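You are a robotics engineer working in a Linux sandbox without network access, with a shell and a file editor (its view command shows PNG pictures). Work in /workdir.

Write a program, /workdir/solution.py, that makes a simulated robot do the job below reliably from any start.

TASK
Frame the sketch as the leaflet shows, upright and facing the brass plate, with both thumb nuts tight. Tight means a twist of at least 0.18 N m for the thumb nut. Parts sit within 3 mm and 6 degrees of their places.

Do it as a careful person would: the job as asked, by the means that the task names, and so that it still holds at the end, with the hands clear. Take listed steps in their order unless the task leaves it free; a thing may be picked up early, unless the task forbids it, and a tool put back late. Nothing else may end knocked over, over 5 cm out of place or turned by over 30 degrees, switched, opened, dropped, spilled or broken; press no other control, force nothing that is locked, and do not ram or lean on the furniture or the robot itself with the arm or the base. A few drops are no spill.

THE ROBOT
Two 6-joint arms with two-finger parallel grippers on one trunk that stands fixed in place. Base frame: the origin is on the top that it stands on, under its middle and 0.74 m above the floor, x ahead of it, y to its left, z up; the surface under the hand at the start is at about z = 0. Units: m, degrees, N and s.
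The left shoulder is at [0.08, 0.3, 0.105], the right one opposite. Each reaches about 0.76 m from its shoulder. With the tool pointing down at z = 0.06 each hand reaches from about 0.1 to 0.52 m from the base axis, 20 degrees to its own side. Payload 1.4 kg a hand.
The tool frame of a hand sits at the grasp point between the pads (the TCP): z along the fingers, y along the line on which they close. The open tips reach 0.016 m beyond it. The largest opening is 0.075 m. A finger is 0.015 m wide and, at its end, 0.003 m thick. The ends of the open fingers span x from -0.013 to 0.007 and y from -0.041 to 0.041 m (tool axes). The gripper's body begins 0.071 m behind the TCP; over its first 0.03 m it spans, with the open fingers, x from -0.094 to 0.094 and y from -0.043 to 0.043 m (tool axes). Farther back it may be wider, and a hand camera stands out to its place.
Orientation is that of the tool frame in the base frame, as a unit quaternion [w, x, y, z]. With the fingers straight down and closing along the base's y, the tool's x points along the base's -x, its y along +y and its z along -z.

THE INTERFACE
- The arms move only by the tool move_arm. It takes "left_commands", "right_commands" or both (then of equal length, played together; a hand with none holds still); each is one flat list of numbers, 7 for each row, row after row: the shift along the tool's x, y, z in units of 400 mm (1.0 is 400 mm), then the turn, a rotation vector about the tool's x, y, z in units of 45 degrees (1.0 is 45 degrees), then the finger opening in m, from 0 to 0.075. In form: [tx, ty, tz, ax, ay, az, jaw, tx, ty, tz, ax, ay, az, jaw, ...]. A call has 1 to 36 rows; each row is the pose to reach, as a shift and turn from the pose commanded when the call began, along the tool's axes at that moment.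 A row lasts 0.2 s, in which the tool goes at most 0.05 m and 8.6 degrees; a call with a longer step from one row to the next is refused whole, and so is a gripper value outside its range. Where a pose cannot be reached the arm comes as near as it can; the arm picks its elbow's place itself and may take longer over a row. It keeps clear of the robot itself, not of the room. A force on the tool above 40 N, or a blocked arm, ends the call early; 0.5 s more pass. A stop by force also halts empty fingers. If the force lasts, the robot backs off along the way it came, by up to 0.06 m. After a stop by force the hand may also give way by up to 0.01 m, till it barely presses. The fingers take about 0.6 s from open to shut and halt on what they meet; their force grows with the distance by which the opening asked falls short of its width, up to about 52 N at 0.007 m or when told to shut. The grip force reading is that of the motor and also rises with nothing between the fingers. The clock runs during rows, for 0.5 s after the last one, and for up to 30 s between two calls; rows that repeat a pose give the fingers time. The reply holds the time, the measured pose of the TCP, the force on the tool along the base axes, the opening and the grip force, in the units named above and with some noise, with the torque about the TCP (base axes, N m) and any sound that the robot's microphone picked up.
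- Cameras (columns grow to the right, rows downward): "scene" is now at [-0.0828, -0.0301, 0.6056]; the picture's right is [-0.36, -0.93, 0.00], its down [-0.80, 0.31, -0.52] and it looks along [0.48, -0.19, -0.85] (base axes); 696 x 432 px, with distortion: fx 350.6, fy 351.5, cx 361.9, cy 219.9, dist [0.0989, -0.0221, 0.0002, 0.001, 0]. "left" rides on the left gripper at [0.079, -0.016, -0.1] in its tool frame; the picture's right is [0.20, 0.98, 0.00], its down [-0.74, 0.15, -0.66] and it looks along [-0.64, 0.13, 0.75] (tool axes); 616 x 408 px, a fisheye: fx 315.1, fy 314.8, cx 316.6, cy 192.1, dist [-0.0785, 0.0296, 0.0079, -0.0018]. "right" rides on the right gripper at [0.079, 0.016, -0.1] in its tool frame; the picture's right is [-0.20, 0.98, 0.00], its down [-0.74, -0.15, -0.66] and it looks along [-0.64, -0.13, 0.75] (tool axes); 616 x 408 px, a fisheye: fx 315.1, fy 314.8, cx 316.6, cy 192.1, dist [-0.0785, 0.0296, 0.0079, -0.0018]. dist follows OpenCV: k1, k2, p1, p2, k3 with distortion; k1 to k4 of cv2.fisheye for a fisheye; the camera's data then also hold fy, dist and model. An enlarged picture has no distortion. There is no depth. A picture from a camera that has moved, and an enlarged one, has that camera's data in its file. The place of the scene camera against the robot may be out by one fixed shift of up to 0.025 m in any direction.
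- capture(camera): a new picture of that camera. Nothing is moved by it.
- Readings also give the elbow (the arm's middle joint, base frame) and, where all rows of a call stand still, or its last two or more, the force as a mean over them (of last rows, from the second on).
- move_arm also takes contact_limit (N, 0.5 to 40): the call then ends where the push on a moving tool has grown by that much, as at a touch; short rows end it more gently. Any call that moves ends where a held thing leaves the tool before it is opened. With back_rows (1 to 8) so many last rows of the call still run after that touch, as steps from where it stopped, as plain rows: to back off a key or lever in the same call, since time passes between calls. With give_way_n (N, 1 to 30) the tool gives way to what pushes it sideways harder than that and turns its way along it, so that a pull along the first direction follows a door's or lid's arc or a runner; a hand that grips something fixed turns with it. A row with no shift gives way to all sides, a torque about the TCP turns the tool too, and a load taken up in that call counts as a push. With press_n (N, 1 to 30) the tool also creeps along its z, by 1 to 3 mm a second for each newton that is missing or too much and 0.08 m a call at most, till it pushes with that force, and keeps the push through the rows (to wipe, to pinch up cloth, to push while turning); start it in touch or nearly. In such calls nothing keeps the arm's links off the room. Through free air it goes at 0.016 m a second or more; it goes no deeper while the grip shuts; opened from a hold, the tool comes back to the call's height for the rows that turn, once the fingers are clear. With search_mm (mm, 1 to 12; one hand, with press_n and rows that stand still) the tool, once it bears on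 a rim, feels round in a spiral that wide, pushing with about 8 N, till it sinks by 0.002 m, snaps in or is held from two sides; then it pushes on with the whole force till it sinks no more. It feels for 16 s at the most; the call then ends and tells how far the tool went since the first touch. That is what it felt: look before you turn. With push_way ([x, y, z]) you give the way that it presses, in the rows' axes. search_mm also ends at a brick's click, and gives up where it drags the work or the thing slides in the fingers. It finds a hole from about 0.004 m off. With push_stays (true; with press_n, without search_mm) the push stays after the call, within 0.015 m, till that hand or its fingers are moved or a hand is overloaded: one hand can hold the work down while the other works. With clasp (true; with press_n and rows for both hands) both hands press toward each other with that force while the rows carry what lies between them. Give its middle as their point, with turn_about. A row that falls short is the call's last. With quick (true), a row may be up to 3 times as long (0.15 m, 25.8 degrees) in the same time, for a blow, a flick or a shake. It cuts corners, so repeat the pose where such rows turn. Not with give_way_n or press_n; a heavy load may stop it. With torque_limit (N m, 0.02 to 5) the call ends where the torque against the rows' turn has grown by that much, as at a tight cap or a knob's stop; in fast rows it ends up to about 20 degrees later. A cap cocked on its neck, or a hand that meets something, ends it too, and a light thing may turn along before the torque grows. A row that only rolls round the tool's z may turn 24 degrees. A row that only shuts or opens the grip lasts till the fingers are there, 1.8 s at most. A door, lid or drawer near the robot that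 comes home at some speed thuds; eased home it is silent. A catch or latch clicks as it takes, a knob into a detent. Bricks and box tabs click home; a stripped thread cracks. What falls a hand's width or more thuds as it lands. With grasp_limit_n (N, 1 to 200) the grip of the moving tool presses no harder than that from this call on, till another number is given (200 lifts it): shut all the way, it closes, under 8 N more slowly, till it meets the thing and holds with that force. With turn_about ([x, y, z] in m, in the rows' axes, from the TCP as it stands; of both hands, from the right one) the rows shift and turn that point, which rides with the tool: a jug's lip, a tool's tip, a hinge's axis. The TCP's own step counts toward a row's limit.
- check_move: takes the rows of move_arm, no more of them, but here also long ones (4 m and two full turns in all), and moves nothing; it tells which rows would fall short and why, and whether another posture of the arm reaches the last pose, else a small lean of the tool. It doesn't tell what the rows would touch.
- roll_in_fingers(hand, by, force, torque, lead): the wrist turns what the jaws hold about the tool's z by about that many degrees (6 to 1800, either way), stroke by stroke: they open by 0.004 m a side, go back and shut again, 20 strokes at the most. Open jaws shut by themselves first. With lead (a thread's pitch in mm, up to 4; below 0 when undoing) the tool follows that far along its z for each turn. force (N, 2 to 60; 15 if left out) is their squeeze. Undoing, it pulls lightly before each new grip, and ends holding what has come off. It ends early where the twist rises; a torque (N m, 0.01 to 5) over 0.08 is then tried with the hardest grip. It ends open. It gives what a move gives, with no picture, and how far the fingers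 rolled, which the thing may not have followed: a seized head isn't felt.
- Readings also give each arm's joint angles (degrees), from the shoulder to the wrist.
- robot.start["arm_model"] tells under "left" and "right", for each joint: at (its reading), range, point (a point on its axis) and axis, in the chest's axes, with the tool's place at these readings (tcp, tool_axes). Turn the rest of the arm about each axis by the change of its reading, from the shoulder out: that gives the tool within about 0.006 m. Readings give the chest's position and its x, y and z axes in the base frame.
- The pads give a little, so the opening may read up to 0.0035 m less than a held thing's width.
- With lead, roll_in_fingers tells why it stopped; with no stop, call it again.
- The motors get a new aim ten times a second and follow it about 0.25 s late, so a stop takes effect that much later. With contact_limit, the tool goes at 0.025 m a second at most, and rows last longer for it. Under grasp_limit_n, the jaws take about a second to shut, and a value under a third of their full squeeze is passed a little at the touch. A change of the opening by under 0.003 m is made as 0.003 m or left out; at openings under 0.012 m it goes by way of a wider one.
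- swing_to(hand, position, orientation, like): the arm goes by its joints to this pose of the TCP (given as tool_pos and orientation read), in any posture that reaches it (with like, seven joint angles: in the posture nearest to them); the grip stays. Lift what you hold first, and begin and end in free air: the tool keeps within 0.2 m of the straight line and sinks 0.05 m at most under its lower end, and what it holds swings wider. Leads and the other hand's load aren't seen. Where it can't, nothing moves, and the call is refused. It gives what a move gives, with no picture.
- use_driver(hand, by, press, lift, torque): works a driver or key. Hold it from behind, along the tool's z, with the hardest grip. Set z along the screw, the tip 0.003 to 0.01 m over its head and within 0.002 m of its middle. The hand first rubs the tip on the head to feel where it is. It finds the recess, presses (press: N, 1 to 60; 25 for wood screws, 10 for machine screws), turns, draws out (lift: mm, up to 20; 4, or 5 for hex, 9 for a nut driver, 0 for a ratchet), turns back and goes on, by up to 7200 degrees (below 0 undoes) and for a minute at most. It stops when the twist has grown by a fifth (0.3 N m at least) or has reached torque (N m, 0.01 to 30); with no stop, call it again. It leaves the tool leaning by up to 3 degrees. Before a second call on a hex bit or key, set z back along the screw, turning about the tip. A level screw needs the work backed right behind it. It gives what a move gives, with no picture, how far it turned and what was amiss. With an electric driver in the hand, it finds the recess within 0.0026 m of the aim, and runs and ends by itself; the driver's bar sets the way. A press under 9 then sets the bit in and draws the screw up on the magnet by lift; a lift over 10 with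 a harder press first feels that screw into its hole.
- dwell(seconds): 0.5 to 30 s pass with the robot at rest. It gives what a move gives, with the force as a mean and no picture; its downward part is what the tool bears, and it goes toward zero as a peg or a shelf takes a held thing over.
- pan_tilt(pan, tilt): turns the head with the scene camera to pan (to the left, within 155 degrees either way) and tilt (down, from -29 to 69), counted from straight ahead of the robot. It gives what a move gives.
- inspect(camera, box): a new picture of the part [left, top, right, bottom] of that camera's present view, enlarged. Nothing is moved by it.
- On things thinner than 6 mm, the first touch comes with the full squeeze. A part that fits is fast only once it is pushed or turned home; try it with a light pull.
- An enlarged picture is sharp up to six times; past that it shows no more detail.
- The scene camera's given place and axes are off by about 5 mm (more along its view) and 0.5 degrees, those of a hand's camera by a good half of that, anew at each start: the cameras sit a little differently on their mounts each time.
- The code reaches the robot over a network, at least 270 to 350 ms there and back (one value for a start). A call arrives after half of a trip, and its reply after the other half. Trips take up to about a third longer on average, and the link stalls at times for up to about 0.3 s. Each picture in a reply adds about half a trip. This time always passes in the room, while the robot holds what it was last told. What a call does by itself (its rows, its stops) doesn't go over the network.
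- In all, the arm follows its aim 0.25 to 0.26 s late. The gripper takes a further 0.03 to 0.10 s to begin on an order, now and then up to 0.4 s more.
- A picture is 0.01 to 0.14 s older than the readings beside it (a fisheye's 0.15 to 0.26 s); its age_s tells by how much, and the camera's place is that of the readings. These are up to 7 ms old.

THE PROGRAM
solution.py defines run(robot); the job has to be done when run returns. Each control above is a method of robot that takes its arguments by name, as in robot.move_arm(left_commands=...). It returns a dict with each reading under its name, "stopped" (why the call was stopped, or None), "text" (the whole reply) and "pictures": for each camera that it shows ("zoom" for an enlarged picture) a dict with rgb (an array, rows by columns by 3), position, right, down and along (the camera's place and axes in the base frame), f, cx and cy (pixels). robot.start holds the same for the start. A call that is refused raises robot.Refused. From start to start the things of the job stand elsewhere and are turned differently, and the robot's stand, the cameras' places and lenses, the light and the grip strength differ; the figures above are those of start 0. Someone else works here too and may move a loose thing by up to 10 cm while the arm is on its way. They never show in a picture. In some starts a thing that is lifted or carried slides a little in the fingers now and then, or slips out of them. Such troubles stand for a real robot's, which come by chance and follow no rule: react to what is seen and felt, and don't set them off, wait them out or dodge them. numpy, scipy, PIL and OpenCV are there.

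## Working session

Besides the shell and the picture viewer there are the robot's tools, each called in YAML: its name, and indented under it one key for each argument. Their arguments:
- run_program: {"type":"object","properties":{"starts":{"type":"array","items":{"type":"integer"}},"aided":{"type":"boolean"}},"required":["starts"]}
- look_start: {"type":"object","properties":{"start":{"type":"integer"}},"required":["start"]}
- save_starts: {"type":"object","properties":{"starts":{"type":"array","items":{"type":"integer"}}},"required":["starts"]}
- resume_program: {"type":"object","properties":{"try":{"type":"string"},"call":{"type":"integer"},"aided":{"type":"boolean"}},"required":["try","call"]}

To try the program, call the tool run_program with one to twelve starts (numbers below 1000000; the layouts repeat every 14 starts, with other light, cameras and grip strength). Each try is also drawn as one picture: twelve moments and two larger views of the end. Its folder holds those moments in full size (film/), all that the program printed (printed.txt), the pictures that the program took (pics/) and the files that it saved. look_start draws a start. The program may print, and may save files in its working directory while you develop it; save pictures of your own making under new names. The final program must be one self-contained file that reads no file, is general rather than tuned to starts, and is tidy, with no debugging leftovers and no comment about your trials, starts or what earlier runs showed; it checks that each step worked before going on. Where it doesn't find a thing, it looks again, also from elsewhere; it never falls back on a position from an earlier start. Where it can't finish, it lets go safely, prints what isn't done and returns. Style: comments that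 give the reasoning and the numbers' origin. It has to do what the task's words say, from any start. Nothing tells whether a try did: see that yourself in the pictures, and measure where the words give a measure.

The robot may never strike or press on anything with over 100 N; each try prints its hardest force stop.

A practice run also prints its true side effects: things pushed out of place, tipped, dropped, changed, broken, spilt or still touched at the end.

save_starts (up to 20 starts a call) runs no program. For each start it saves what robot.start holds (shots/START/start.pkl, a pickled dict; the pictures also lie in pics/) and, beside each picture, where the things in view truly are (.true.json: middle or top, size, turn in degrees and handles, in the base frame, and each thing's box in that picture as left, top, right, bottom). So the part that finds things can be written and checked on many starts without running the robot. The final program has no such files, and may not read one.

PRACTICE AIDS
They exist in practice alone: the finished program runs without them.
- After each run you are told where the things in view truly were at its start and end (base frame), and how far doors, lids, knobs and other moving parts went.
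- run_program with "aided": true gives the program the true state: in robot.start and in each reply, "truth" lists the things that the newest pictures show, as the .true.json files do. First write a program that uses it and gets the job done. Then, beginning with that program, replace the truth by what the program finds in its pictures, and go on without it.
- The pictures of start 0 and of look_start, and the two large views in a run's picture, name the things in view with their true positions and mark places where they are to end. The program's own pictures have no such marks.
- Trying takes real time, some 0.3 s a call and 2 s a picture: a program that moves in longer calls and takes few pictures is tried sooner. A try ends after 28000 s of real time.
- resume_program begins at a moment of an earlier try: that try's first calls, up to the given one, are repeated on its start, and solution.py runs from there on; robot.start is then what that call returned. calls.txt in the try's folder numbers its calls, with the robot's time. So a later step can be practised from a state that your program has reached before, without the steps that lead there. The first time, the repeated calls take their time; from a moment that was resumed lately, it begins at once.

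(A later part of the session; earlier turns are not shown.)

View /tmp/a.png

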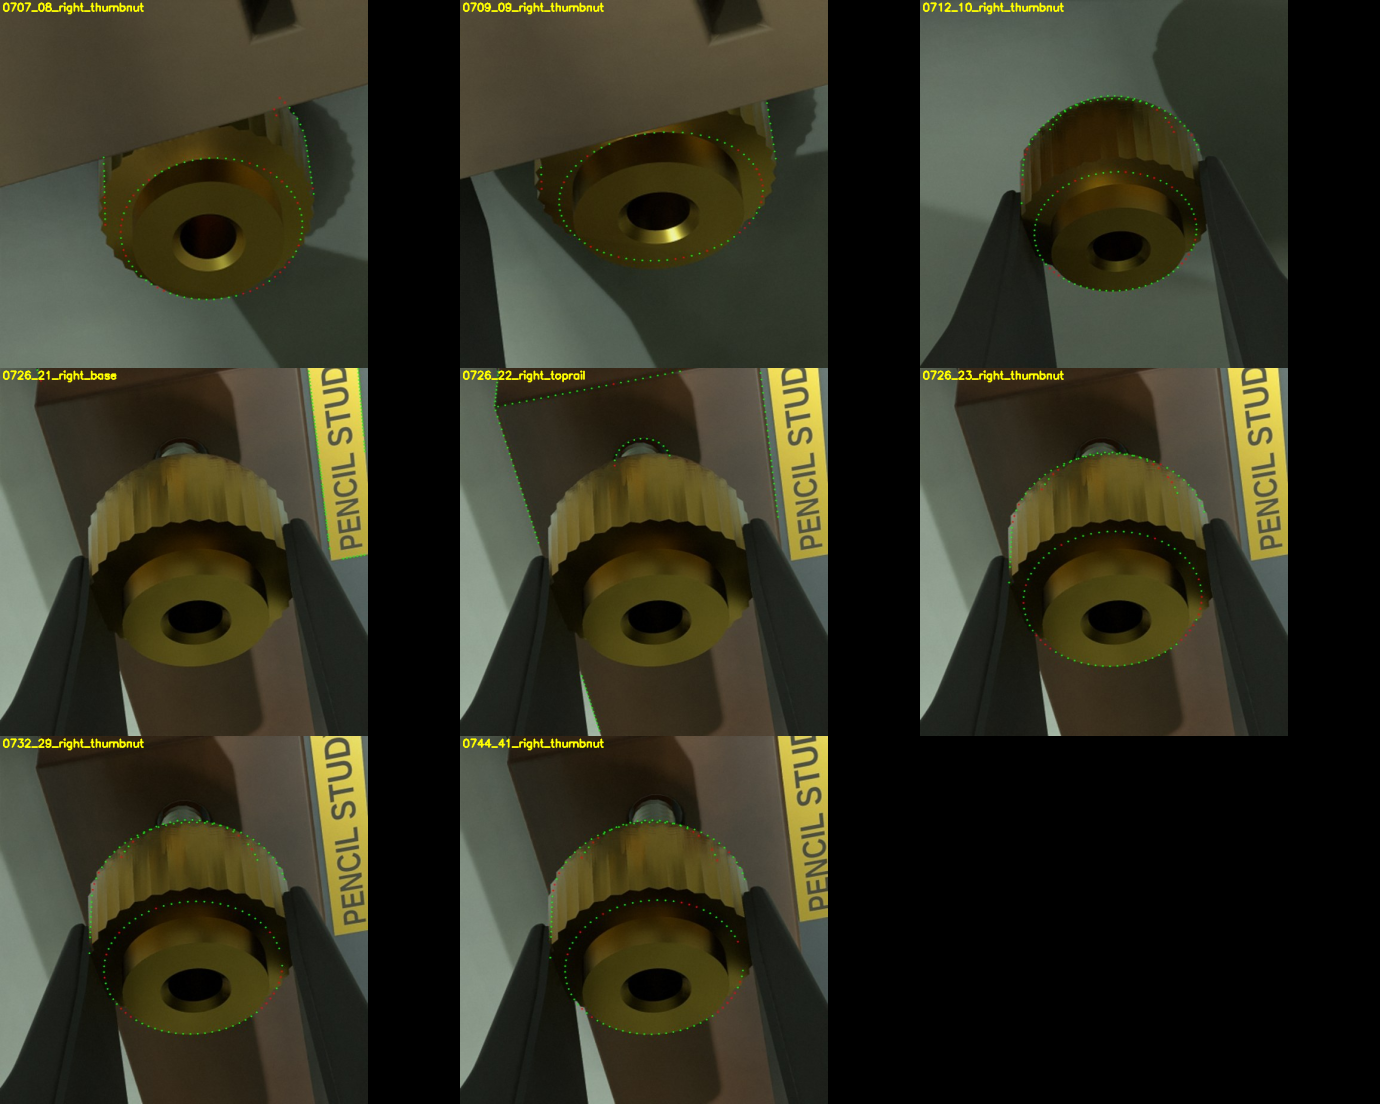

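```bash
cd /workdir; grep -B7 -A12 "left the tool; the" runs/041_start4/log.txt | grep -v "asked" | cut -c1-170 | head -48; ls runs/041_start4/ov | grep cf_ | tr '\n' ' '
```

```text
[394 325s] plan 2.736234079995757 [ 0.  0. 20.] [  0. 165.   0.] None
[397 328s]    see right thumb nut True n156 q0.80 s3 c1.00 [-1.5 -0.3  0.7] [-0.   0.1  0.4]
[398 328s] down [2.1 0.3 1. ] [-0.   0.2 -0. ]
[399 329s]    see right thumb nut True n161 q0.86 s2 c1.00 [-0.6  0.3  0.8] [ 0.  -0.1 -1.5]
[400 330s] width 0.0248 51.8
[402 332s]    see right thumb nut True n139 q0.76 s2 c1.00 [ 0.6  0.4 -0.4] [ 0.2 -0.7 -0. ]
[403 333s] move_arm | stopped in row 11 (right hand): the held thing left the tool; the commanded pose is now the measured one | right joints allow a turn about the tool'
[403 333s] TROUBLE stopped in row 11 (right hand): the held thing left the tool; the commanded pose is now the measured one
[406 335s]    see scene base True n242 q0.96 s0 c0.64 [-0.  0.  0.] [ 0.  0. -0.]
[407 336s]    see scene rack True n502 q0.89 s2 c1.00 [-0.  0. -0.] [0. 0. 0.]
[412 342s]    see scene base True n183 q0.90 s0 c0.55 [ 0. -0.  0.] [-0. -0.  0.]
[412 342s]    see scene rack True n203 q0.90 s0 c1.00 [ 0. -0. -0.] [-0. -0.  0.]
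[413 343s]    see right base True n107 q0.91 s1 c0.51 [ 1.8  1.9 -1.1] [ 0.1 -0.2 -0.2]
[413 343s]    see right rack True n399 q0.99 s1 c1.00 [-0.6 -0.2 -0.6] [-0.1  0.  -0. ]
[415 344s]    see right base True n127 q0.84 s1 c0.54 [-0.6 -0.8  0.3] [0.  0.  0.2]
[415 345s]    see right rack True n399 q0.94 s2 c1.00 [-0.6  0.4  0.1] [ 0.1 -0.   0.1]
[417 346s]    see right base True n177 q0.94 s3 c0.44 [ 0.8 -0.6 -0.8] [-0.  -0.1  0.1]
[417 346s]    see right rack True n306 q0.83 s2 c1.00 [-0.5  0.4 -0.1] [0.  0.  0.1]
[419 347s]    WIDER right base ['q0.67 n143', 'q0.70 n143']
[419 347s]    see right base True n143 q0.70 s1 c0.54 [0.7 1.  0.6] [-0.2 -0.2 -0.3]
--
[964 1012s]    see right thumb nut True n135 q0.71 s0 c0.81 [ 0.2 -0.  -0.1] [-0.  -0.9  0. ]
[964 1012s]   seen [-0.64 -0.24 -0.13] [-0.6 -0.2 -0.1] [ 0.6  0.4 -0.1]
[964 1012s]   touch [-0.6  -0.26 -0.01]
[965 1013s] TROUBLE the thumb nut doesn't go in
[967 1015s]    see scene base True n273 q0.96 s0 c0.64 [ 0.  0. -0.] [-0. -0.  0.]
[968 1015s]    see scene rack True n376 q0.92 s0 c1.00 [ 0.  0. -0.] [0. 0. 0.]
[969 1016s]    see right thumb nut True n137 q0.71 s0 c0.81 [ 0.   0.  -0.1] [ 0.   0.6 -0. ]
[970 1018s] move_arm | stopped in row 24 (right hand): the held thing left the tool; the commanded pose is now the measured one | right joints allow a turn about the tool
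[970 1018s] TROUBLE stopped in row 24 (right hand): the held thing left the tool; the commanded pose is now the measured one
[973 1020s]    see scene base True n237 q0.96 s0 c0.64 [ 0. -0.  0.] [-0. -0. -0.]
[974 1020s]    see scene rack True n349 q0.94 s0 c1.00 [-0.  0. -0.] [-0. -0.  0.]
[978 1025s]    see scene base True n179 q0.89 s0 c0.54 [ 0. -0.  0.] [-0. -0. -0.]
[978 1025s]    see scene rack True n254 q0.92 s0 c1.00 [-0. -0.  0.] [ 0.  0. -0.]
[979 1026s]    see right base True n212 q0.78 s1 c0.53 [ 0.1 -1.2  0.4] [-0.1  0.   0.1]
[981 1027s]    see right base True n139 q0.70 s5 c0.54 [ 0.9  2.3 -0.4] [ 0.  -0.1 -0.4]
[983 1028s]    see right base True n176 q0.95 s1 c0.46 [ 0.6  0.6 -0.6] [ 0.1 -0.1 -0.1]
[983 1028s]    see right rack True n306 q0.84 s2 c1.00 [-0.6  0.7  0.2] [ 0.1 -0.   0.2]
[985 1030s]    see right base True n131 q0.83 s1 c0.58 [-0.5  0.1  0.7] [-0.   0.1 -0. ]
[985 1030s]    see right rack True n399 q0.94 s1 c1.00 [-0.2 -0.   0.1] [ 0. -0.  0.]
[987 1031s]    see scene base True n179 q0.90 s0 c0.53 [ 0. -0.  0.] [-0. -0. -0.]
[987 1031s]    see scene rack True n194 q0.90 s0 c0.97 [ 0. -0. -0.] [ 0. -0. -0.]
0005_01_cf_scene_base.jpg 0006_02_cf_scene_toprail.jpg 0017_13_cf_scene_rack.jpg 0018_14_cf_scene_side.jpg 0019_15_cf_scene_side.jpg 0021_16_cf_right_thumbnut.jpg 0023_17_cf_right_thumbnut.jpg 0423_45_cf_scene_thumbnut.jpg 0989_42_cf_scene_thumbnut.jpg 0990_43_cf_scene_thumbnut.jpg 0992_44_cf_right_thumbnut.jpg 1006_57_cf_right_thumbnut.jpg 1023_72_cf_scene_thumbnut.jpg 1024_73_cf_scene_thumbnut.jpg 1026_74_cf_right_thumbnut.jpg 1040_87_cf_right_thumbnut.jpg 1057_02_cf_scene_thumbnut.jpg 1058_03_cf_scene_thumbnut.jpg 1060_04_cf_right_thumbnut.jpg 1074_17_cf_right_thumbnut.jpg 
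```

```bash
cd /workdir; grep -B5 -A10 "move_arm | stopped" runs/041_start3/log.txt | grep -v "asked" | cut -c1-170 | head -48; grep "move_arm | stopped" runs/041_start3/log.txt | cut -c170-; cat src/20_shapes.py
```

```text
[406 398s] plan 1.9604159570238306 [ 0.   0.  19.8] [-179.3    0.    15.7] None
[408 401s]    see right top rail True n327 q0.95 s2 c1.00 [-2.   0.6  0.8] [ 0.   0.1 -0.1]
[410 402s] down [-0.4 -0.9  3.4] [ 0.5  0.2 -0.2]
[411 403s]    see right top rail True n353 q0.93 s2 c0.98 [1.5 0.4 0.4] [0.  0.1 0.1]
[412 404s] width 0.0351 55.8
[413 404s] move_arm | stopped in row 5 (right hand): the held thing left the tool; the commanded pose is now the measured one | right joints allow a turn about the tool's
[413 404s] TROUBLE stopped in row 5 (right hand): the held thing left the tool; the commanded pose is now the measured one
[416 406s]    see scene base True n280 q0.82 s2 c0.64 [-0.   0.1  0. ] [0. 0. 0.]
[417 407s]    see scene thumb nut True n143 q0.86 s0 c1.00 [-0. -0. -0.] [-0.  -0.  -0.4]
[421 411s]    see scene base True n131 q0.93 s0 c0.53 [ 0. -0.  0.] [-0. -0. -0.]
[422 413s]   confirm scene top rail True [256.  96.   0.] [  0.   0. 150.] rests 1 e655/q0.94/s0/c1.00
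[423 413s]    see right base True n104 q0.91 s0 c0.49 [-0.3  0.5  0.4] [ 0.   0.1 -0.1]
[423 414s]    see right rack True n205 q0.94 s0 c0.96 [ 0.1 -0.1 -0.1] [-0. -0. -0.]
[423 414s]    see right top rail True n200 q0.96 s1 c1.00 [ 0.1  0.2 -0.4] [0.1 0.  0. ]
[425 415s]    see right base True n227 q0.78 s1 c0.64 [-0.3  0.3  0.9] [ 0.1  0.1 -0. ]
[425 415s]    see right rack True n400 q0.98 s0 c1.00 [ 0.   0.  -0.1] [-0.  0. -0.]
--
[812 766s]    see right thumb nut True n157 q0.79 s2 c1.00 [-0.3 -0.4  0.9] [-0.  -0.1  2.3]
[813 766s] down [ 3.3 -0.9 -2.3] [-0.1 -0.1 -0.2]
[814 767s]    see right thumb nut True n162 q0.86 s1 c1.00 [-0.2 -0.3  0.5] [ 0.  -0.  -0.8]
[815 768s] width 0.0248 55.7
[817 770s]    see right thumb nut True n131 q0.73 s1 c1.00 [-0.2  0.3  0.1] [ 0.2 -0.1 -0. ]
[818 771s] move_arm | stopped in row 9 (right hand): the held thing left the tool; the commanded pose is now the measured one | right joints allow a turn about the tool's
[818 771s] TROUBLE stopped in row 9 (right hand): the held thing left the tool; the commanded pose is now the measured one
[821 774s]    see scene base True n264 q0.95 s1 c0.74 [ 0.  -0.1  0.1] [ 0. -0. -0.]
[822 775s]    see scene rack True n452 q0.95 s0 c1.00 [-0.  0. -0.] [0. 0. 0.]
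[826 779s]    see scene base True n131 q0.91 s0 c0.64 [ 0. -0. -0.] [-0. -0. -0.]
[827 780s]    see right base True n90 q0.93 s1 c0.54 [-0.7 -1.4 -0.4] [-0.2  0.   0.1]
[827 780s]    see right rack True n187 q0.94 s0 c0.99 [-0.2  0.3  0.4] [ 0.1 -0.   0.1]
[829 781s]    see right base True n168 q0.88 s1 c0.11 [0.3 0.5 0.3] [-0.   0.  -0.2]
[829 781s]    see right rack True n399 q0.98 s1 c1.00 [ 0.2 -0.   0.1] [ 0.   0.  -0.1]
[831 783s]    see right base True n190 q0.82 s1 c0.35 [ 0.5  0.  -0.3] [-0.1 -0.1 -0. ]
[831 783s]    see right rack True n309 q0.97 s2 c1.00 [-0.3  0.3  0. ] [ 0.  -0.   0.1]
s z of: [20.0, -210.0] ; stopped in row 5 (right hand): the held thing left the tool; the commanded pose is now the measured one
s z of: [130.0, -120.0] ; stopped in row 9 (right hand): the held thing left the tool; the commanded pose is now the measured one
# ---------------------------------------------------------------- the parts' shapes
# Sizes in millimetres, measured from close pictures. Each part's origin is the middle of its foot.

class Shape:
    """What a part looks like (its edges, a sample every millimetre) and the boxes that it fills."""

    def __init__(self, colour):
        self.colour = colour
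        self.samples = np.zeros((0, 13))   # point, direction, the two faces' normals, number of the edge
        self.rounds = []                   # upright cylinders, whose outline depends on the view
        self.boxes = []
        self.hull = []                     # fewer boxes, to keep clear of
        self.brass_marks = []              # points that tell its front from its back
        self.rests = [[np.eye(4)]]         # the ways in which it can lie on the table, grouped by outline
        self.twins = [np.eye(4)]           # the turns that leave it as good as it was
        self.turn_symmetry = 2             # how often it looks the same in a full turn

    def add_samples(self, points, directions, one, other):
        columns = np.broadcast_arrays(np.asarray(points) * MM, directions, one, other)
        number = np.full((len(points), 1), len(self.samples))
        self.samples = np.vstack([self.samples, np.hstack([*columns, number])])

    def edge(self, a, b, one, other):
        a, b = np.array(a, float), np.array(b, float)
        n = max(1, round(norm(b - a)))
        self.add_samples(a + np.outer((np.arange(n) + 0.5) / n, b - a), (b - a) / norm(b - a), one, other)

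    def line_loop(self, corners, normal):
        for a, b in zip(corners, corners[1:] + corners[:1]):
            self.edge(a, b, normal, normal)

    def rectangle(self, x0, x1, y0, y1, z, normal=EZ):
        self.line_loop([(x0, y0, z), (x1, y0, z), (x1, y1, z), (x0, y1, z)], normal)

    def circle(self, x, radius, z, normal=EZ, rim=False):
        for quarter in range(4):
            n = int(np.ceil(radius * np.pi / 2))
            angle = (quarter + (np.arange(n) + 0.5) / n) * np.pi / 2
            out = np.c_[np.cos(angle), np.sin(angle), np.zeros(n)]
            self.add_samples((x, 0, z) + radius * out, np.cross(EZ, out), normal, out if rim else normal)

    def prism(self, outline, foot, top):
        """The outline runs anticlockwise. Inside corners lie in the dark and are left out."""
        corners, height = np.c_[outline, np.full(len(outline), foot)], top - foot
        runs = np.roll(corners, -1, 0) - corners
        normals = np.cross(runs / norm(runs)[:, None], EZ)
        for i, (a, run) in enumerate(zip(corners, runs)):
            self.edge(a, a + run, normals[i], -EZ)
            self.edge(a + height * EZ, a + run + height * EZ, normals[i], EZ)
            if np.cross(normals[i - 1], normals[i])[2] > 0:
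                self.edge(a, a + height * EZ, normals[i - 1], normals[i])

    def fill(self, lo, hi):
        self.boxes.append(np.array([lo, hi], float) * MM)

    def block(self, length, width, height, bevel=0.0):
        x, y = length / 2, width / 2
        self.prism([(-x, -y), (x, -y), (x, y), (-x, y)], bevel, height)
        self.set_size(length, width, height)

    def set_size(self, *size):
        self.size = np.array(size) * MM
        self.hull.append(np.array([self.size * (-0.5, -0.5, 0), self.size * (0.5, 0.5, 1)]))

    @property
    def middle(self):
        return self.size * EZ / 2

    def corners(self):
        return box_corners(*self.hull[0])

    def skin(self):
        """Points on the hull, at most 15 mm apart."""
        points = []
        for lo, hi in self.hull:
            steps = [np.linspace(a, b, int((b - a) / (15 * MM)) + 2) for a, b in zip(lo, hi)]
            grid = np.array(list(itertools.product(*steps)))
            points.append(grid[((grid == lo) | (grid == hi)).any(1)])
        return np.vstack(points)

    def edges_from(self, eye):
        """The samples on edges that face the eye, which is given in the part's axes."""
        towards = eye - self.samples[:, :3]
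        facing = np.maximum((towards * self.samples[:, 6:9]).sum(1), (towards * self.samples[:, 9:12]).sum(1))
        found = [self.samples[facing > 0]]
        for x, radius, z0, z1 in self.rounds:
            away = eye[:2] - (x * MM, 0)
            for side in (-1, 1):
                angle = heading(away) + side * np.arccos(min(1, radius * MM / norm(away)))
                outline = np.zeros((round(z1 - z0), 13))
                outline[:, :2] = np.array([x + radius * np.cos(angle), radius * np.sin(angle)]) * MM
                outline[:, 2] = (z0 + 0.5 + np.arange(len(outline))) * MM
                outline[:, 5], outline[:, 12] = 1, -len(found)
                found.append(outline)
        return np.vstack(found)


ROD_X, ROD_TOP = 79 * MM, 145 * MM
BASE_TOP, POCKET_FLOOR, SIDE_TOP = 20 * MM, 16 * MM, 118 * MM
HOLE_X = 3 * MM            # a side's hole lies this far behind its middle
GROOVE_PITCH = 11.2 * MM
SLOT_PITCH, SLOT_FLOOR = 40 * MM, 5 * MM


def base_shape():
    """The brass plate marks the front, which is toward -y."""
    shape = Shape("slate")
    shape.block(210, 80, 20, bevel=1.8)
    shape.fill((-105, -40, 1.8), (105, 40, 20))
    shape.rectangle(-35, 35, -37, -25, 20.6)
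    shape.brass_marks = np.array([(x, -31, 20) for x in range(-30, 31, 5)]) * MM
    shape.turn_symmetry = 1
    for side in (-1, 1):
        shape.rectangle(side * 63, side * 89, -19, 19, 20.1)
        shape.rounds.append((side * 79, 2.7, 24, 127))
        shape.circle(side * 79, 1.9, 145.5)
        shape.fill((side * 79 - 2.1, -2.1, 20), (side * 79 + 2.1, 2.1, 144.5))
        shape.hull.append(np.array([(side * 79 - 3, -3, 0), (side * 79 + 3, 3, 146)]) * MM)
    return shape


def side_shape():
    """The three grooves are on the face toward -x."""
    shape = Shape("wood")
    outline = [(12, -18), (12, 18), (-12, 18)]
    for y in (11.2, 0, -11.2):
        outline += [(-12, y + 2.25), (-5, y + 2.25), (-5, y - 2.25), (-12, y - 2.25)]
    shape.prism(outline + [(-12, -18)], 0, 102)
    shape.set_size(24, 36, 102)
    shape.turn_symmetry = 1
    shape.twins.append(shift(z=102 * MM) @ spin(0, np.pi))
    lying = spin(1, 90 * DEG) @ shift(z=-51 * MM)
    shape.rests.append([shift(z=z * MM) @ spin(0, roll * DEG) @ lying for roll, z in ((90, 18), (0, 12), (180, 12))])
    shape.rectangle(-0.65, 6.65, -3.65, 3.65, 102)
    shape.rectangle(-0.65, 6.65, -3.65, 3.65, 0, -EZ)
    shape.fill((-5, -18, 0), (12, 18, 102))
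    for y0, y1 in ((-18, -13.45), (-8.95, -2.25), (2.25, 8.95), (13.45, 18)):
        shape.fill((-12, y0, 0), (-4, y1, 102))
    return shape


def rail_shape():
    shape = Shape("wood")
    shape.block(184, 36, 14)
    shape.fill((-92, -18, 0), (92, 18, 14))
    shape.twins.append(spin(2, np.pi))
    for x in (-79, 79):
        shape.circle(x, 4, 14)
        shape.circle(x, 4, 0, -EZ)
    return shape


def rack_shape():
    shape = Shape("wood")
    shape.block(160, 110, 24)
    shape.fill((-80, -55, 0), (80, 55, 24))
    for y in (-40, 0, 40):
        shape.rectangle(-71.5, 71.5, y - 2.4, y + 2.4, 24)
    return shape


def sheet_shape(colour, window=False):
    shape = Shape(colour)
    shape.block(140, 2.9, 96)
    strips = [(-70, 70, 0, 96)]
    if window:
        strips = [(-70, -50, 0, 96), (50, 70, 0, 96), (-70, 70, 0, 14), (-70, 70, 82, 96)]
        for side in (-1, 1):
            shape.line_loop([(x, side * 1.45, z) for x, z in ((-50, 14), (50, 14), (50, 82), (-50, 82))], side * EY)
    for x0, x1, z0, z1 in strips:
        shape.fill((x0, -1.45, z0), (x1, 1.45, z1))
    return shape


def nut_shape():
    shape = Shape("brass")
    shape.set_size(26, 26, 18)
    shape.turn_symmetry = 360
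    shape.twins = list(spin(2, np.arange(0, 360, 15) * DEG))
    shape.circle(0, 10.95, 18, rim=True)
    shape.circle(0, 12.8, 5, -EZ, rim=True)   # the knurl, which has a narrower collar under it
    shape.circle(0, 9.7, 0, -EZ, rim=True)
    shape.rounds.append((0, 12.8, 5, 16))
    for x, y in ((9, 9), (11.7, 5), (5, 11.7)):
        shape.fill((-x, -y, 5), (x, y, 16))
    return shape
```

```bash
cd /workdir; cat src/40_pictures.py
```

```text
# ---------------------------------------------------------------- pictures

def project(lens, P):
    """Pixels of points given in the camera's axes."""
    z = np.maximum(P[..., 2], 1e-3)
    x, y, k = P[..., 0] / z, P[..., 1] / z, lens.get("dist")
    if lens.get("model") == "fisheye":
        r = norm(P[..., :2]) + 1e-12
        angle = np.arctan2(r, P[..., 2])
        a = np.minimum(angle, 1.5) ** 2
        scale = angle * (1 + a * (k[0] + a * (k[1] + a * (k[2] + a * k[3])))) / r
        x, y = P[..., 0] * scale, P[..., 1] * scale
    elif k is not None:
        a = np.minimum(x * x + y * y, 3.0)
        scale = 1 + a * (k[0] + a * (k[1] + a * k[4]))
        x, y = (x * scale + 2 * k[2] * x * y + k[3] * (a + 2 * x * x),
                y * scale + 2 * k[3] * x * y + k[2] * (a + 2 * y * y))
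    # Whole pictures count cx and cy from the first pixel's corner, enlarged ones from its middle.
    uv = np.stack([lens["cx"] + lens["f"] * x, lens["cy"] + lens.get("fy", lens["f"]) * y], -1)
    return uv if k is None else uv - 0.5


def given_pose(data):
    u, _, vt = np.linalg.svd(np.array([data["right"], data["down"], data["along"]]).T)
    return pose(u @ vt, data["position"])


class Lens:
    """A camera's optics and frame size."""

    def __init__(self, data):
        self.data, self.size = data, np.array(data["rgb"].shape[1::-1])

    def pixels(self, M, points):
        return project(self.data, apply(M, points))

    def shows(self, M, points, border=5):
        P = apply(M, points)
        uv = project(self.data, P)
        # The fisheye's corners are black from about 62 degrees off its axis.
        return (uv > border).all(-1) & (uv < self.size - 1 - border).all(-1) & (P[..., 2] > 0.5 * norm(P))

    def slopes(self, M, points):
        """How the pixels move with a small move of the part: (n, 2, 6)."""
        moved = self.pixels(np.array([M @ step(d) for d in 1e-5 * np.eye(6)]), points)
        return np.moveaxis(moved - self.pixels(M, points), 0, -1) / 1e-5


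class Picture(Lens):
    """Colours are logarithms, so that neither the light's strength nor its cast matters."""

    def __init__(self, data, camera):
        super().__init__(data)
        self.camera = camera
        self.plain = cv2.GaussianBlur(data["rgb"].astype(np.float32), (0, 0), 0.6)
        self.log = np.log(self.plain + 8)
        red, green, blue = cv2.split(self.log)
        # Hue counts double, since shadows hardly change it.
        self.channels = cv2.merge([(red + green + blue) / 3, 2 * (red - green), 1.2 * (green - blue)])
        smooth = cv2.GaussianBlur(self.channels, (0, 0), 1.0)
        self.gradient = [cv2.Sobel(smooth, -1, *order) / 8 for order in ((1, 0), (0, 1))]
        self.grain = max(float(np.median(norm(self.gradient[0][::4, ::4]))), 0.002)

    def lookup(self, image, uv):
        u, v = np.moveaxis(np.clip(np.rint(uv), 0, self.size - 1).astype(int), -1, 0)
        return image[..., v, u]

    def colours(self):
        """For each material, how much each pixel looks like it (0 to 1), judged against the bare table."""
        red, green, blue = cv2.split(cv2.GaussianBlur(self.log, (0, 0), 0.6) - self.camera.table_colour)
        redness, yellowness = red - green, green - blue

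        def ramp(value, start, end):
            return np.clip((value - start) / (end - start), 0, 1)

        golden = ramp(yellowness - 1.3 * np.maximum(redness, 0.1), 0.1, 0.3)
        return {"brass": golden * ramp(redness, 0.02, 0.08),
                "wood": ramp(redness, 0.07, 0.14) * (1 - golden),
                "slate": ramp(yellowness, -0.01, -0.05) * ramp(green, -0.1, -0.25) * ramp(abs(redness), 0.12, 0.07)}

    def edge_distances(self):
        """For eight directions of the normal, each pixel's distance to such an edge."""
        gx, gy = self.gradient
        xx, yy, xy = (np.einsum("ijk,ijk->ij", a, b) for a, b in ((gx, gx), (gy, gy), (gx, gy)))
        strength = np.sqrt(np.hypot(xx - yy, 2 * xy))
        direction = np.arctan2(2 * xy, xx - yy) / 2 / np.pi * 8
        edge = (strength > 3.5 * self.grain) & (strength > 0.7 * cv2.dilate(strength, np.ones((3, 3))))
        off = [~(edge & (abs((direction - k + 4) % 8 - 4) < 0.9)) for k in range(8)]
        return np.array([cv2.distanceTransform(mask.astype(np.uint8), cv2.DIST_L2, 3) for mask in off])

    def nearest_edges(self, uv, normals, reach):
        """Offset along each normal to the likeliest edge within reach, and a weight for its strength."""
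        offsets, rows = np.arange(-reach - 5, reach + 5.01, 0.5), np.arange(len(uv))

        def slopes(image):
            profile = 0
            for along in (-3, -1.5, 0, 1.5, 3):
                start = uv + along * normals[:, ::-1] * (1, -1)
                line = (start[:, None] + offsets[:, None] * normals[:, None]).astype(np.float32)
                profile = profile + cv2.remap(image, line, None, cv2.INTER_LINEAR, borderMode=cv2.BORDER_REPLICATE)
            return norm(gaussian_filter1d(profile / 5, 1.6, axis=1, order=1)) * 2

        slope = slopes(self.channels) / self.grain
        peak = (slope >= np.roll(slope, 1, 1)) & (slope > np.roll(slope, -1, 1)) & (abs(offsets) <= reach)
        best = (peak * np.minimum(slope, 8 + slope / 8) * np.exp(-(offsets / reach) ** 2)).argmax(1)
        weight = np.clip((slope[rows, best] - 1.5) / 2.5, 0, 1) * peak[rows, best]
        # The logarithm draws a blurred edge toward its dark side; its true place shows in the plain values.
        slope, best = slopes(self.plain), np.clip(best, 5, len(offsets) - 6)
        for _ in range(3):
            best = best + np.argmax([slope[rows, best + k] for k in (-1, 0, 1)], 0) - 1
        before, here, after = (slope[rows, best + k] for k in (-1, 0, 1))
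        between_samples = (before - after) / np.minimum(before - 2 * here + after, -1e-6) / 4
        return offsets[best] + np.clip(between_samples, -0.25, 0.25), weight


def behind_boxes(points, eye, boxes):
    """Whether the line from each point to the eye passes through a box; a box doesn't hide its own edges."""
    rays = eye - points
    rays[abs(rays) < 1e-9] = 1e-9
    hidden = np.zeros(len(points), bool)
    for lo, hi in boxes:
        a, b = (lo + 0.2 * MM - points) / rays, (hi - 0.2 * MM - points) / rays
        enter, leave = np.minimum(a, b).max(1), np.maximum(a, b).min(1)
        hidden |= (leave > np.maximum(enter, 0)) & (enter < 1)
    return hidden


def behind_balls(points, eye, balls):
    rays, centres = points - eye, balls[:, :3] - eye
    length = norm(rays)[:, None]
    along = np.clip(rays @ centres.T / length, 0, length)
    return ((centres ** 2).sum(1) - 2 * along * (rays @ centres.T / length) + along ** 2 < balls[:, 3] ** 2).any(1)


# ---------------------------------------------------------------- matching a shape to a picture

class Match:
    """Lays a part's edges on a picture. M is the part's pose in the camera's axes;
    hidden(points in the camera's axes) tells what other things cover."""

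    def __init__(self, picture, shape, M, hidden):
        self.picture, self.shape, self.M = picture, shape, M
        eye = inv(M)[:3, 3]
        samples = shape.edges_from(eye)
        samples = samples[picture.shows(M, samples[:, :3])]
        per_mm = norm(self.runs(samples))
        spacing = np.clip(per_mm.sum() / 400, 2.5, 8)
        samples = samples[np.diff(np.cumsum(per_mm) // spacing, prepend=0) > 0]
        covered = behind_boxes(samples[:, :3], eye, shape.boxes) | hidden(apply(M, samples[:, :3]))
        self.samples = samples[~covered]
        self.points = self.samples[:, :3]
        self.lengths = np.maximum(norm(self.runs(self.samples)), spacing)
        # Edges that fall nearly on one line in the picture share one vote.
        uv, normals = picture.pixels(M, self.points), self.normals()
        apart = uv[:, None] - uv
        across = abs(np.einsum("ijk,ik->ij", apart, normals))
        along = np.maximum(1 - norm(apart) / 10, 0) * (across < 2.5) * (abs(normals @ normals.T) > 0.9)
        self.votes = (along * (self.samples[:, 12, None] == self.samples[:, 12])).sum(1) / np.maximum(along.sum(1), 1e-9)

    @staticmethod
    def all_in_view(shape, M):
        points = shape.edges_from(inv(M)[:3, 3])[:, :3]
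        return points[~behind_boxes(points, inv(M)[:3, 3], shape.boxes)]

    def runs(self, samples):
        ends = [self.picture.pixels(self.M, samples[:, :3] + k * MM * samples[:, 3:6]) for k in (-0.5, 0.5)]
        return ends[1] - ends[0]

    def normals(self):
        runs = self.runs(self.samples)
        return runs[:, ::-1] * (-1, 1) / (norm(runs)[:, None] + 1e-9)

    def guesses(self, doubt, hidden, count=4):
        """A few likely poses: random tries within the doubt, narrowed round by round about the best."""
        picture, rng = self.picture, np.random.default_rng(0)
        chosen = np.unique(np.linspace(0, len(self.points) - 1, 160).astype(int))
        inner = self.inner_points(hidden)
        points = np.vstack([self.points[chosen], inner])
        direction = np.rint(heading(self.normals()[chosen]) / np.pi * 8).astype(int) % 8
        root = np.linalg.cholesky(doubt + 1e-12 * np.eye(6))
        slopes = picture.slopes(self.M, points) @ root
        variances, modes = np.linalg.eigh(np.einsum("nij,nik->jk", slopes, slopes) / len(points))
        sizes = np.sqrt(np.maximum(variances, 1e-6))       # pixels moved by one standard deviation
        if sizes.max() < 1:
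            return [self.M]
        start, slopes = picture.pixels(self.M, points), (slopes @ modes).reshape(-1, 6)
        tries, tolerance, n = rng.normal(size=(2500, 6)) * 1.4, max(sizes.max() / 3, 1.2), len(chosen)
        while True:
            uv = start + (tries @ slopes.T).reshape(len(tries), -1, 2)
            inside = ((uv > 0) & (uv < picture.size)).all(-1)
            u, v = np.moveaxis(np.clip(np.rint(uv[:, :n]), 0, picture.size - 1).astype(int), -1, 0)
            near = 1 / (1 + (picture.edge_distances[direction, v, u] / tolerance) ** 2)
            merit = np.average(np.where(inside[:, :n], near, 0.35), 1, self.votes[chosen]) - 0.003 * (tries ** 2).sum(1)
            if len(inner):
                coloured = picture.lookup(picture.colours[self.shape.colour], uv[:, n:])
                merit += 0.7 * np.where(inside[:, n:], coloured, 0.6).mean(1)
            last, best = tolerance < 1.5, []
            order = tries[np.argsort(-merit)[:600]]
            while len(order) and len(best) < (count if last else 25):
                best.append(order[0])
                order = order[norm((order - order[0]) * sizes) > (2.5 if last else 0.8 * tolerance)]
            if last:
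                return [self.M @ step(root @ modes @ z) for z in best]
            tolerance /= 1.8
            jitter = rng.normal(size=(50, len(best), 6)) * np.minimum(1.2 * tolerance / sizes, 0.6)
            jitter[0] = 0
            tries = (np.array(best) + jitter).reshape(-1, 6)

    def inner_points(self, hidden):
        """Points within the part that should show its colour."""
        if self.shape.colour is None:
            return np.zeros((0, 3))
        lo, hi = self.shape.boxes[0]
        points = lo + (hi - lo) * np.random.default_rng(0).uniform(0.05, 0.95, (60, 3))
        return points[self.picture.shows(self.M, points) & ~hidden(apply(self.M, points))]

    def colour_share(self, hidden):
        uv = self.picture.pixels(self.M, self.inner_points(hidden))
        return self.picture.lookup(self.picture.colours[self.shape.colour], uv).mean() if len(uv) > 5 else 1.0

    def marks_seen(self):
        if len(self.shape.brass_marks) == 0:
            return 0.0
        uv = self.picture.pixels(self.M, self.shape.brass_marks)
        return self.picture.lookup(self.picture.colours["brass"], uv).mean()

    def convinces(self, hidden):
        return self.quality + 0.5 * min(self.colour_share(hidden), 0.4) > 0.65 and self.surprise < 45

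    def refine(self, expected, doubt):
        """Gauss-Newton on the distances to the nearest edges, with the expected pose as a prior."""
        firmness = np.linalg.inv(doubt + 1e-12 * np.eye(6))
        edge = np.unique(self.samples[:, 12], return_inverse=True)[1]
        # Bevels and contact shadows put a whole edge off by about 0.15 mm, however many samples it has.
        bias = 0.25 + 0.15 * MM * self.picture.data["f"] / norm(apply(self.M, self.points))
        for reach in (5, 4, 3, 2.5):
            uv, self.normal = self.picture.pixels(self.M, self.points), self.normals()
            offset, strength = self.picture.nearest_edges(uv, self.normal, reach)
            self.target = uv + offset[:, None] * self.normal
            for _ in range(2):
                fits = self.votes ** 2 * strength / (1 + (self.distances(self.M) / (bias + reach / 8)) ** 2) ** 2
                self.weight = np.sqrt(fits / (0.5 + np.bincount(edge, fits)[edge] * bias ** 2 / 2))
                residuals, slopes = self.misfit(self.M)
                pull = firmness @ unstep(inv(expected) @ self.M)
                self.M = self.M @ step(-np.linalg.solve(slopes.T @ slopes + firmness, slopes.T @ residuals + pull))
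        moved = unstep(inv(expected) @ self.M)
        self.surprise = moved @ firmness @ moved
        self.fits = strength * np.exp(-0.5 * (self.distances(self.M) / (bias + 0.5)) ** 2)
        self.quality = np.average(self.fits, weights=self.votes)
        self.explained = ((self.fits - 0.4) * self.votes * self.lengths).sum()   # pixels of edge found, less those missed
        return self

    def distances(self, M):
        return ((self.picture.pixels(M, self.points) - self.target) * self.normal).sum(1)

    def misfit(self, M):
        slopes = np.einsum("ni,nij->nj", self.normal, self.picture.slopes(M, self.points))
        return self.weight * self.distances(M), self.weight[:, None] * slopes


def best_match(picture, shape, M, doubt, hidden):
    """The best fit near the expected pose M, or None if too little of the part is in view."""
    first = Match(picture, shape, M, hidden)
    if len(first.points) < 12:
        return None
    matches = [Match(picture, shape, guess, hidden) for guess in first.guesses(doubt, hidden)]
    matches = [match.refine(M, doubt) for match in matches if len(match.points) >= 12]
    return max(matches, key=lambda match: match.quality - 0.004 * match.surprise, default=None)
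```

```bash
cd /workdir; grep -E "touch|before|  seen|TROUBLE|\] down|width|plan" runs/041_start2/log.txt | awk -F'[][ ]' '$2>=689 && $2<=862' | cut -c1-100 | grep -v before| head -60; dev/v 041_start2 3 460 '070*nut' '0861' | tail -1; ls runs/041_start2/ov | grep -E "^07[01]" | tr '\n' ' '
```

```text
[692 615s] plan 2.5581850377846846 [ 0.  0. 20.] [  0. 165.   0.] None
[695 618s] down [-2.4  0.1 -0.2] [ 0.1 -0.3  0. ]
[697 619s] width 0.0248 58.6
[709 638s]   seen [-2.23  0.37 -4.5 ] [-2.2  0.4 -4.5] [-0.8  0.4  0.3]
[709 638s]   touch [-0.54  1.57 -0.22]
[717 655s]   seen [-2.09  0.4  -4.08] [-2.1  0.4 -4.1] [-0.8  0.4  0.2]
[717 655s]   touch [-0.62  1.45 -0.21]
[725 671s]   seen [-0.57  1.41  2.93] [-0.6  1.4  2.9] [-0.5  1.   0.2]
[725 671s]   touch [-1.63  0.68  0.16]
[735 691s]   seen [-0.23 -0.9   2.09] [-0.2 -0.9  2.1] [-0.6  1.2  0.1]
[735 691s]   touch [-0.99 -1.41  0.11]
[746 716s]   seen [-0.4   1.35 -4.39] [-0.4  1.4 -4.4] [-0.8  0.5 -1.7]
[746 716s]   touch [ 0.44  2.68 -0.14]
[759 750s]   seen [-1.17  0.35  3.31] [-1.2  0.3  3.3] [-1.3  1.5 -0.2]
[759 750s]   touch [-2.48 -0.45  0.1 ]
[760 752s] TROUBLE the thumb nut doesn't go in
[772 764s] plan 3.1699389480967106 [ 0.  0. 20.] [  0. 165.   0.] None
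[776 766s] down [-0.2  0.5  1.3] [0.  0.2 0.3]
[778 768s] width 0.0248 57.9
[788 785s]   seen [-1.99  0.81 -4.48] [-2.   0.8 -4.5] [-0.7  0.6  0. ]
[788 785s]   touch [-0.25  1.93 -0.23]
[797 805s]   seen [ 0.23 -0.25  2.14] [ 0.2 -0.2  2.1] [-1.2  1.4  0.1]
[797 805s]   touch [-0.61 -0.78  0.11]
[805 819s]   seen [-1.79  0.75 -4.26] [-1.8  0.8 -4.3] [-1.   0.2  0.3]
[805 819s]   touch [-0.2   1.79 -0.22]
[813 837s]   seen [-0.45 -1.28  2.21] [-0.4 -1.3  2.2] [-1.   1.5 -0.1]
[813 837s]   touch [-1.3  -1.8   0.12]
[822 859s]   seen [-1.35  0.63 -3.75] [-1.4  0.6 -3.8] [-0.9 -0.1  0.4]
[822 859s]   touch [-0.03  1.5  -0.2 ]
[831 878s]   seen [-0.35  0.56 -4.4 ] [-0.3  0.6 -4.4] [-1.2  0.5 -1.4]
[831 878s]   touch [ 0.54  1.86 -0.15]
[832 880s] TROUBLE the thumb nut doesn't go in
[844 894s] plan 3.13565089230982 [ 0.  0. 20.] [  0. 165.   0.] None
[847 896s] down [0.1 0.1 0.2] [-0.2 -0.   0.2]
[849 898s] width 0.0248 58.5
[859 912s]   seen [-1.35  0.3  -4.95] [-1.3  0.3 -5. ] [-0.8  0.5  0. ]
3
0701_42_scene_base.jpg 0702_43_right_base.jpg 0702_44_right_toprail.jpg 0702_45_right_thumbnut.jpg 0707_46_right_base.jpg 0707_47_right_toprail.jpg 0707_48_right_thumbnut.jpg 0709_49_right_base.jpg 0709_50_right_toprail.jpg 0709_51_right_thumbnut.jpg 0713_52_right_base.jpg 0713_53_right_toprail.jpg 0713_54_right_thumbnut.jpg 0715_55_right_base.jpg 0715_56_right_toprail.jpg 0715_57_right_thumbnut.jpg 0717_58_right_base.jpg 0717_59_right_toprail.jpg 0717_60_right_thumbnut.jpg 
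```

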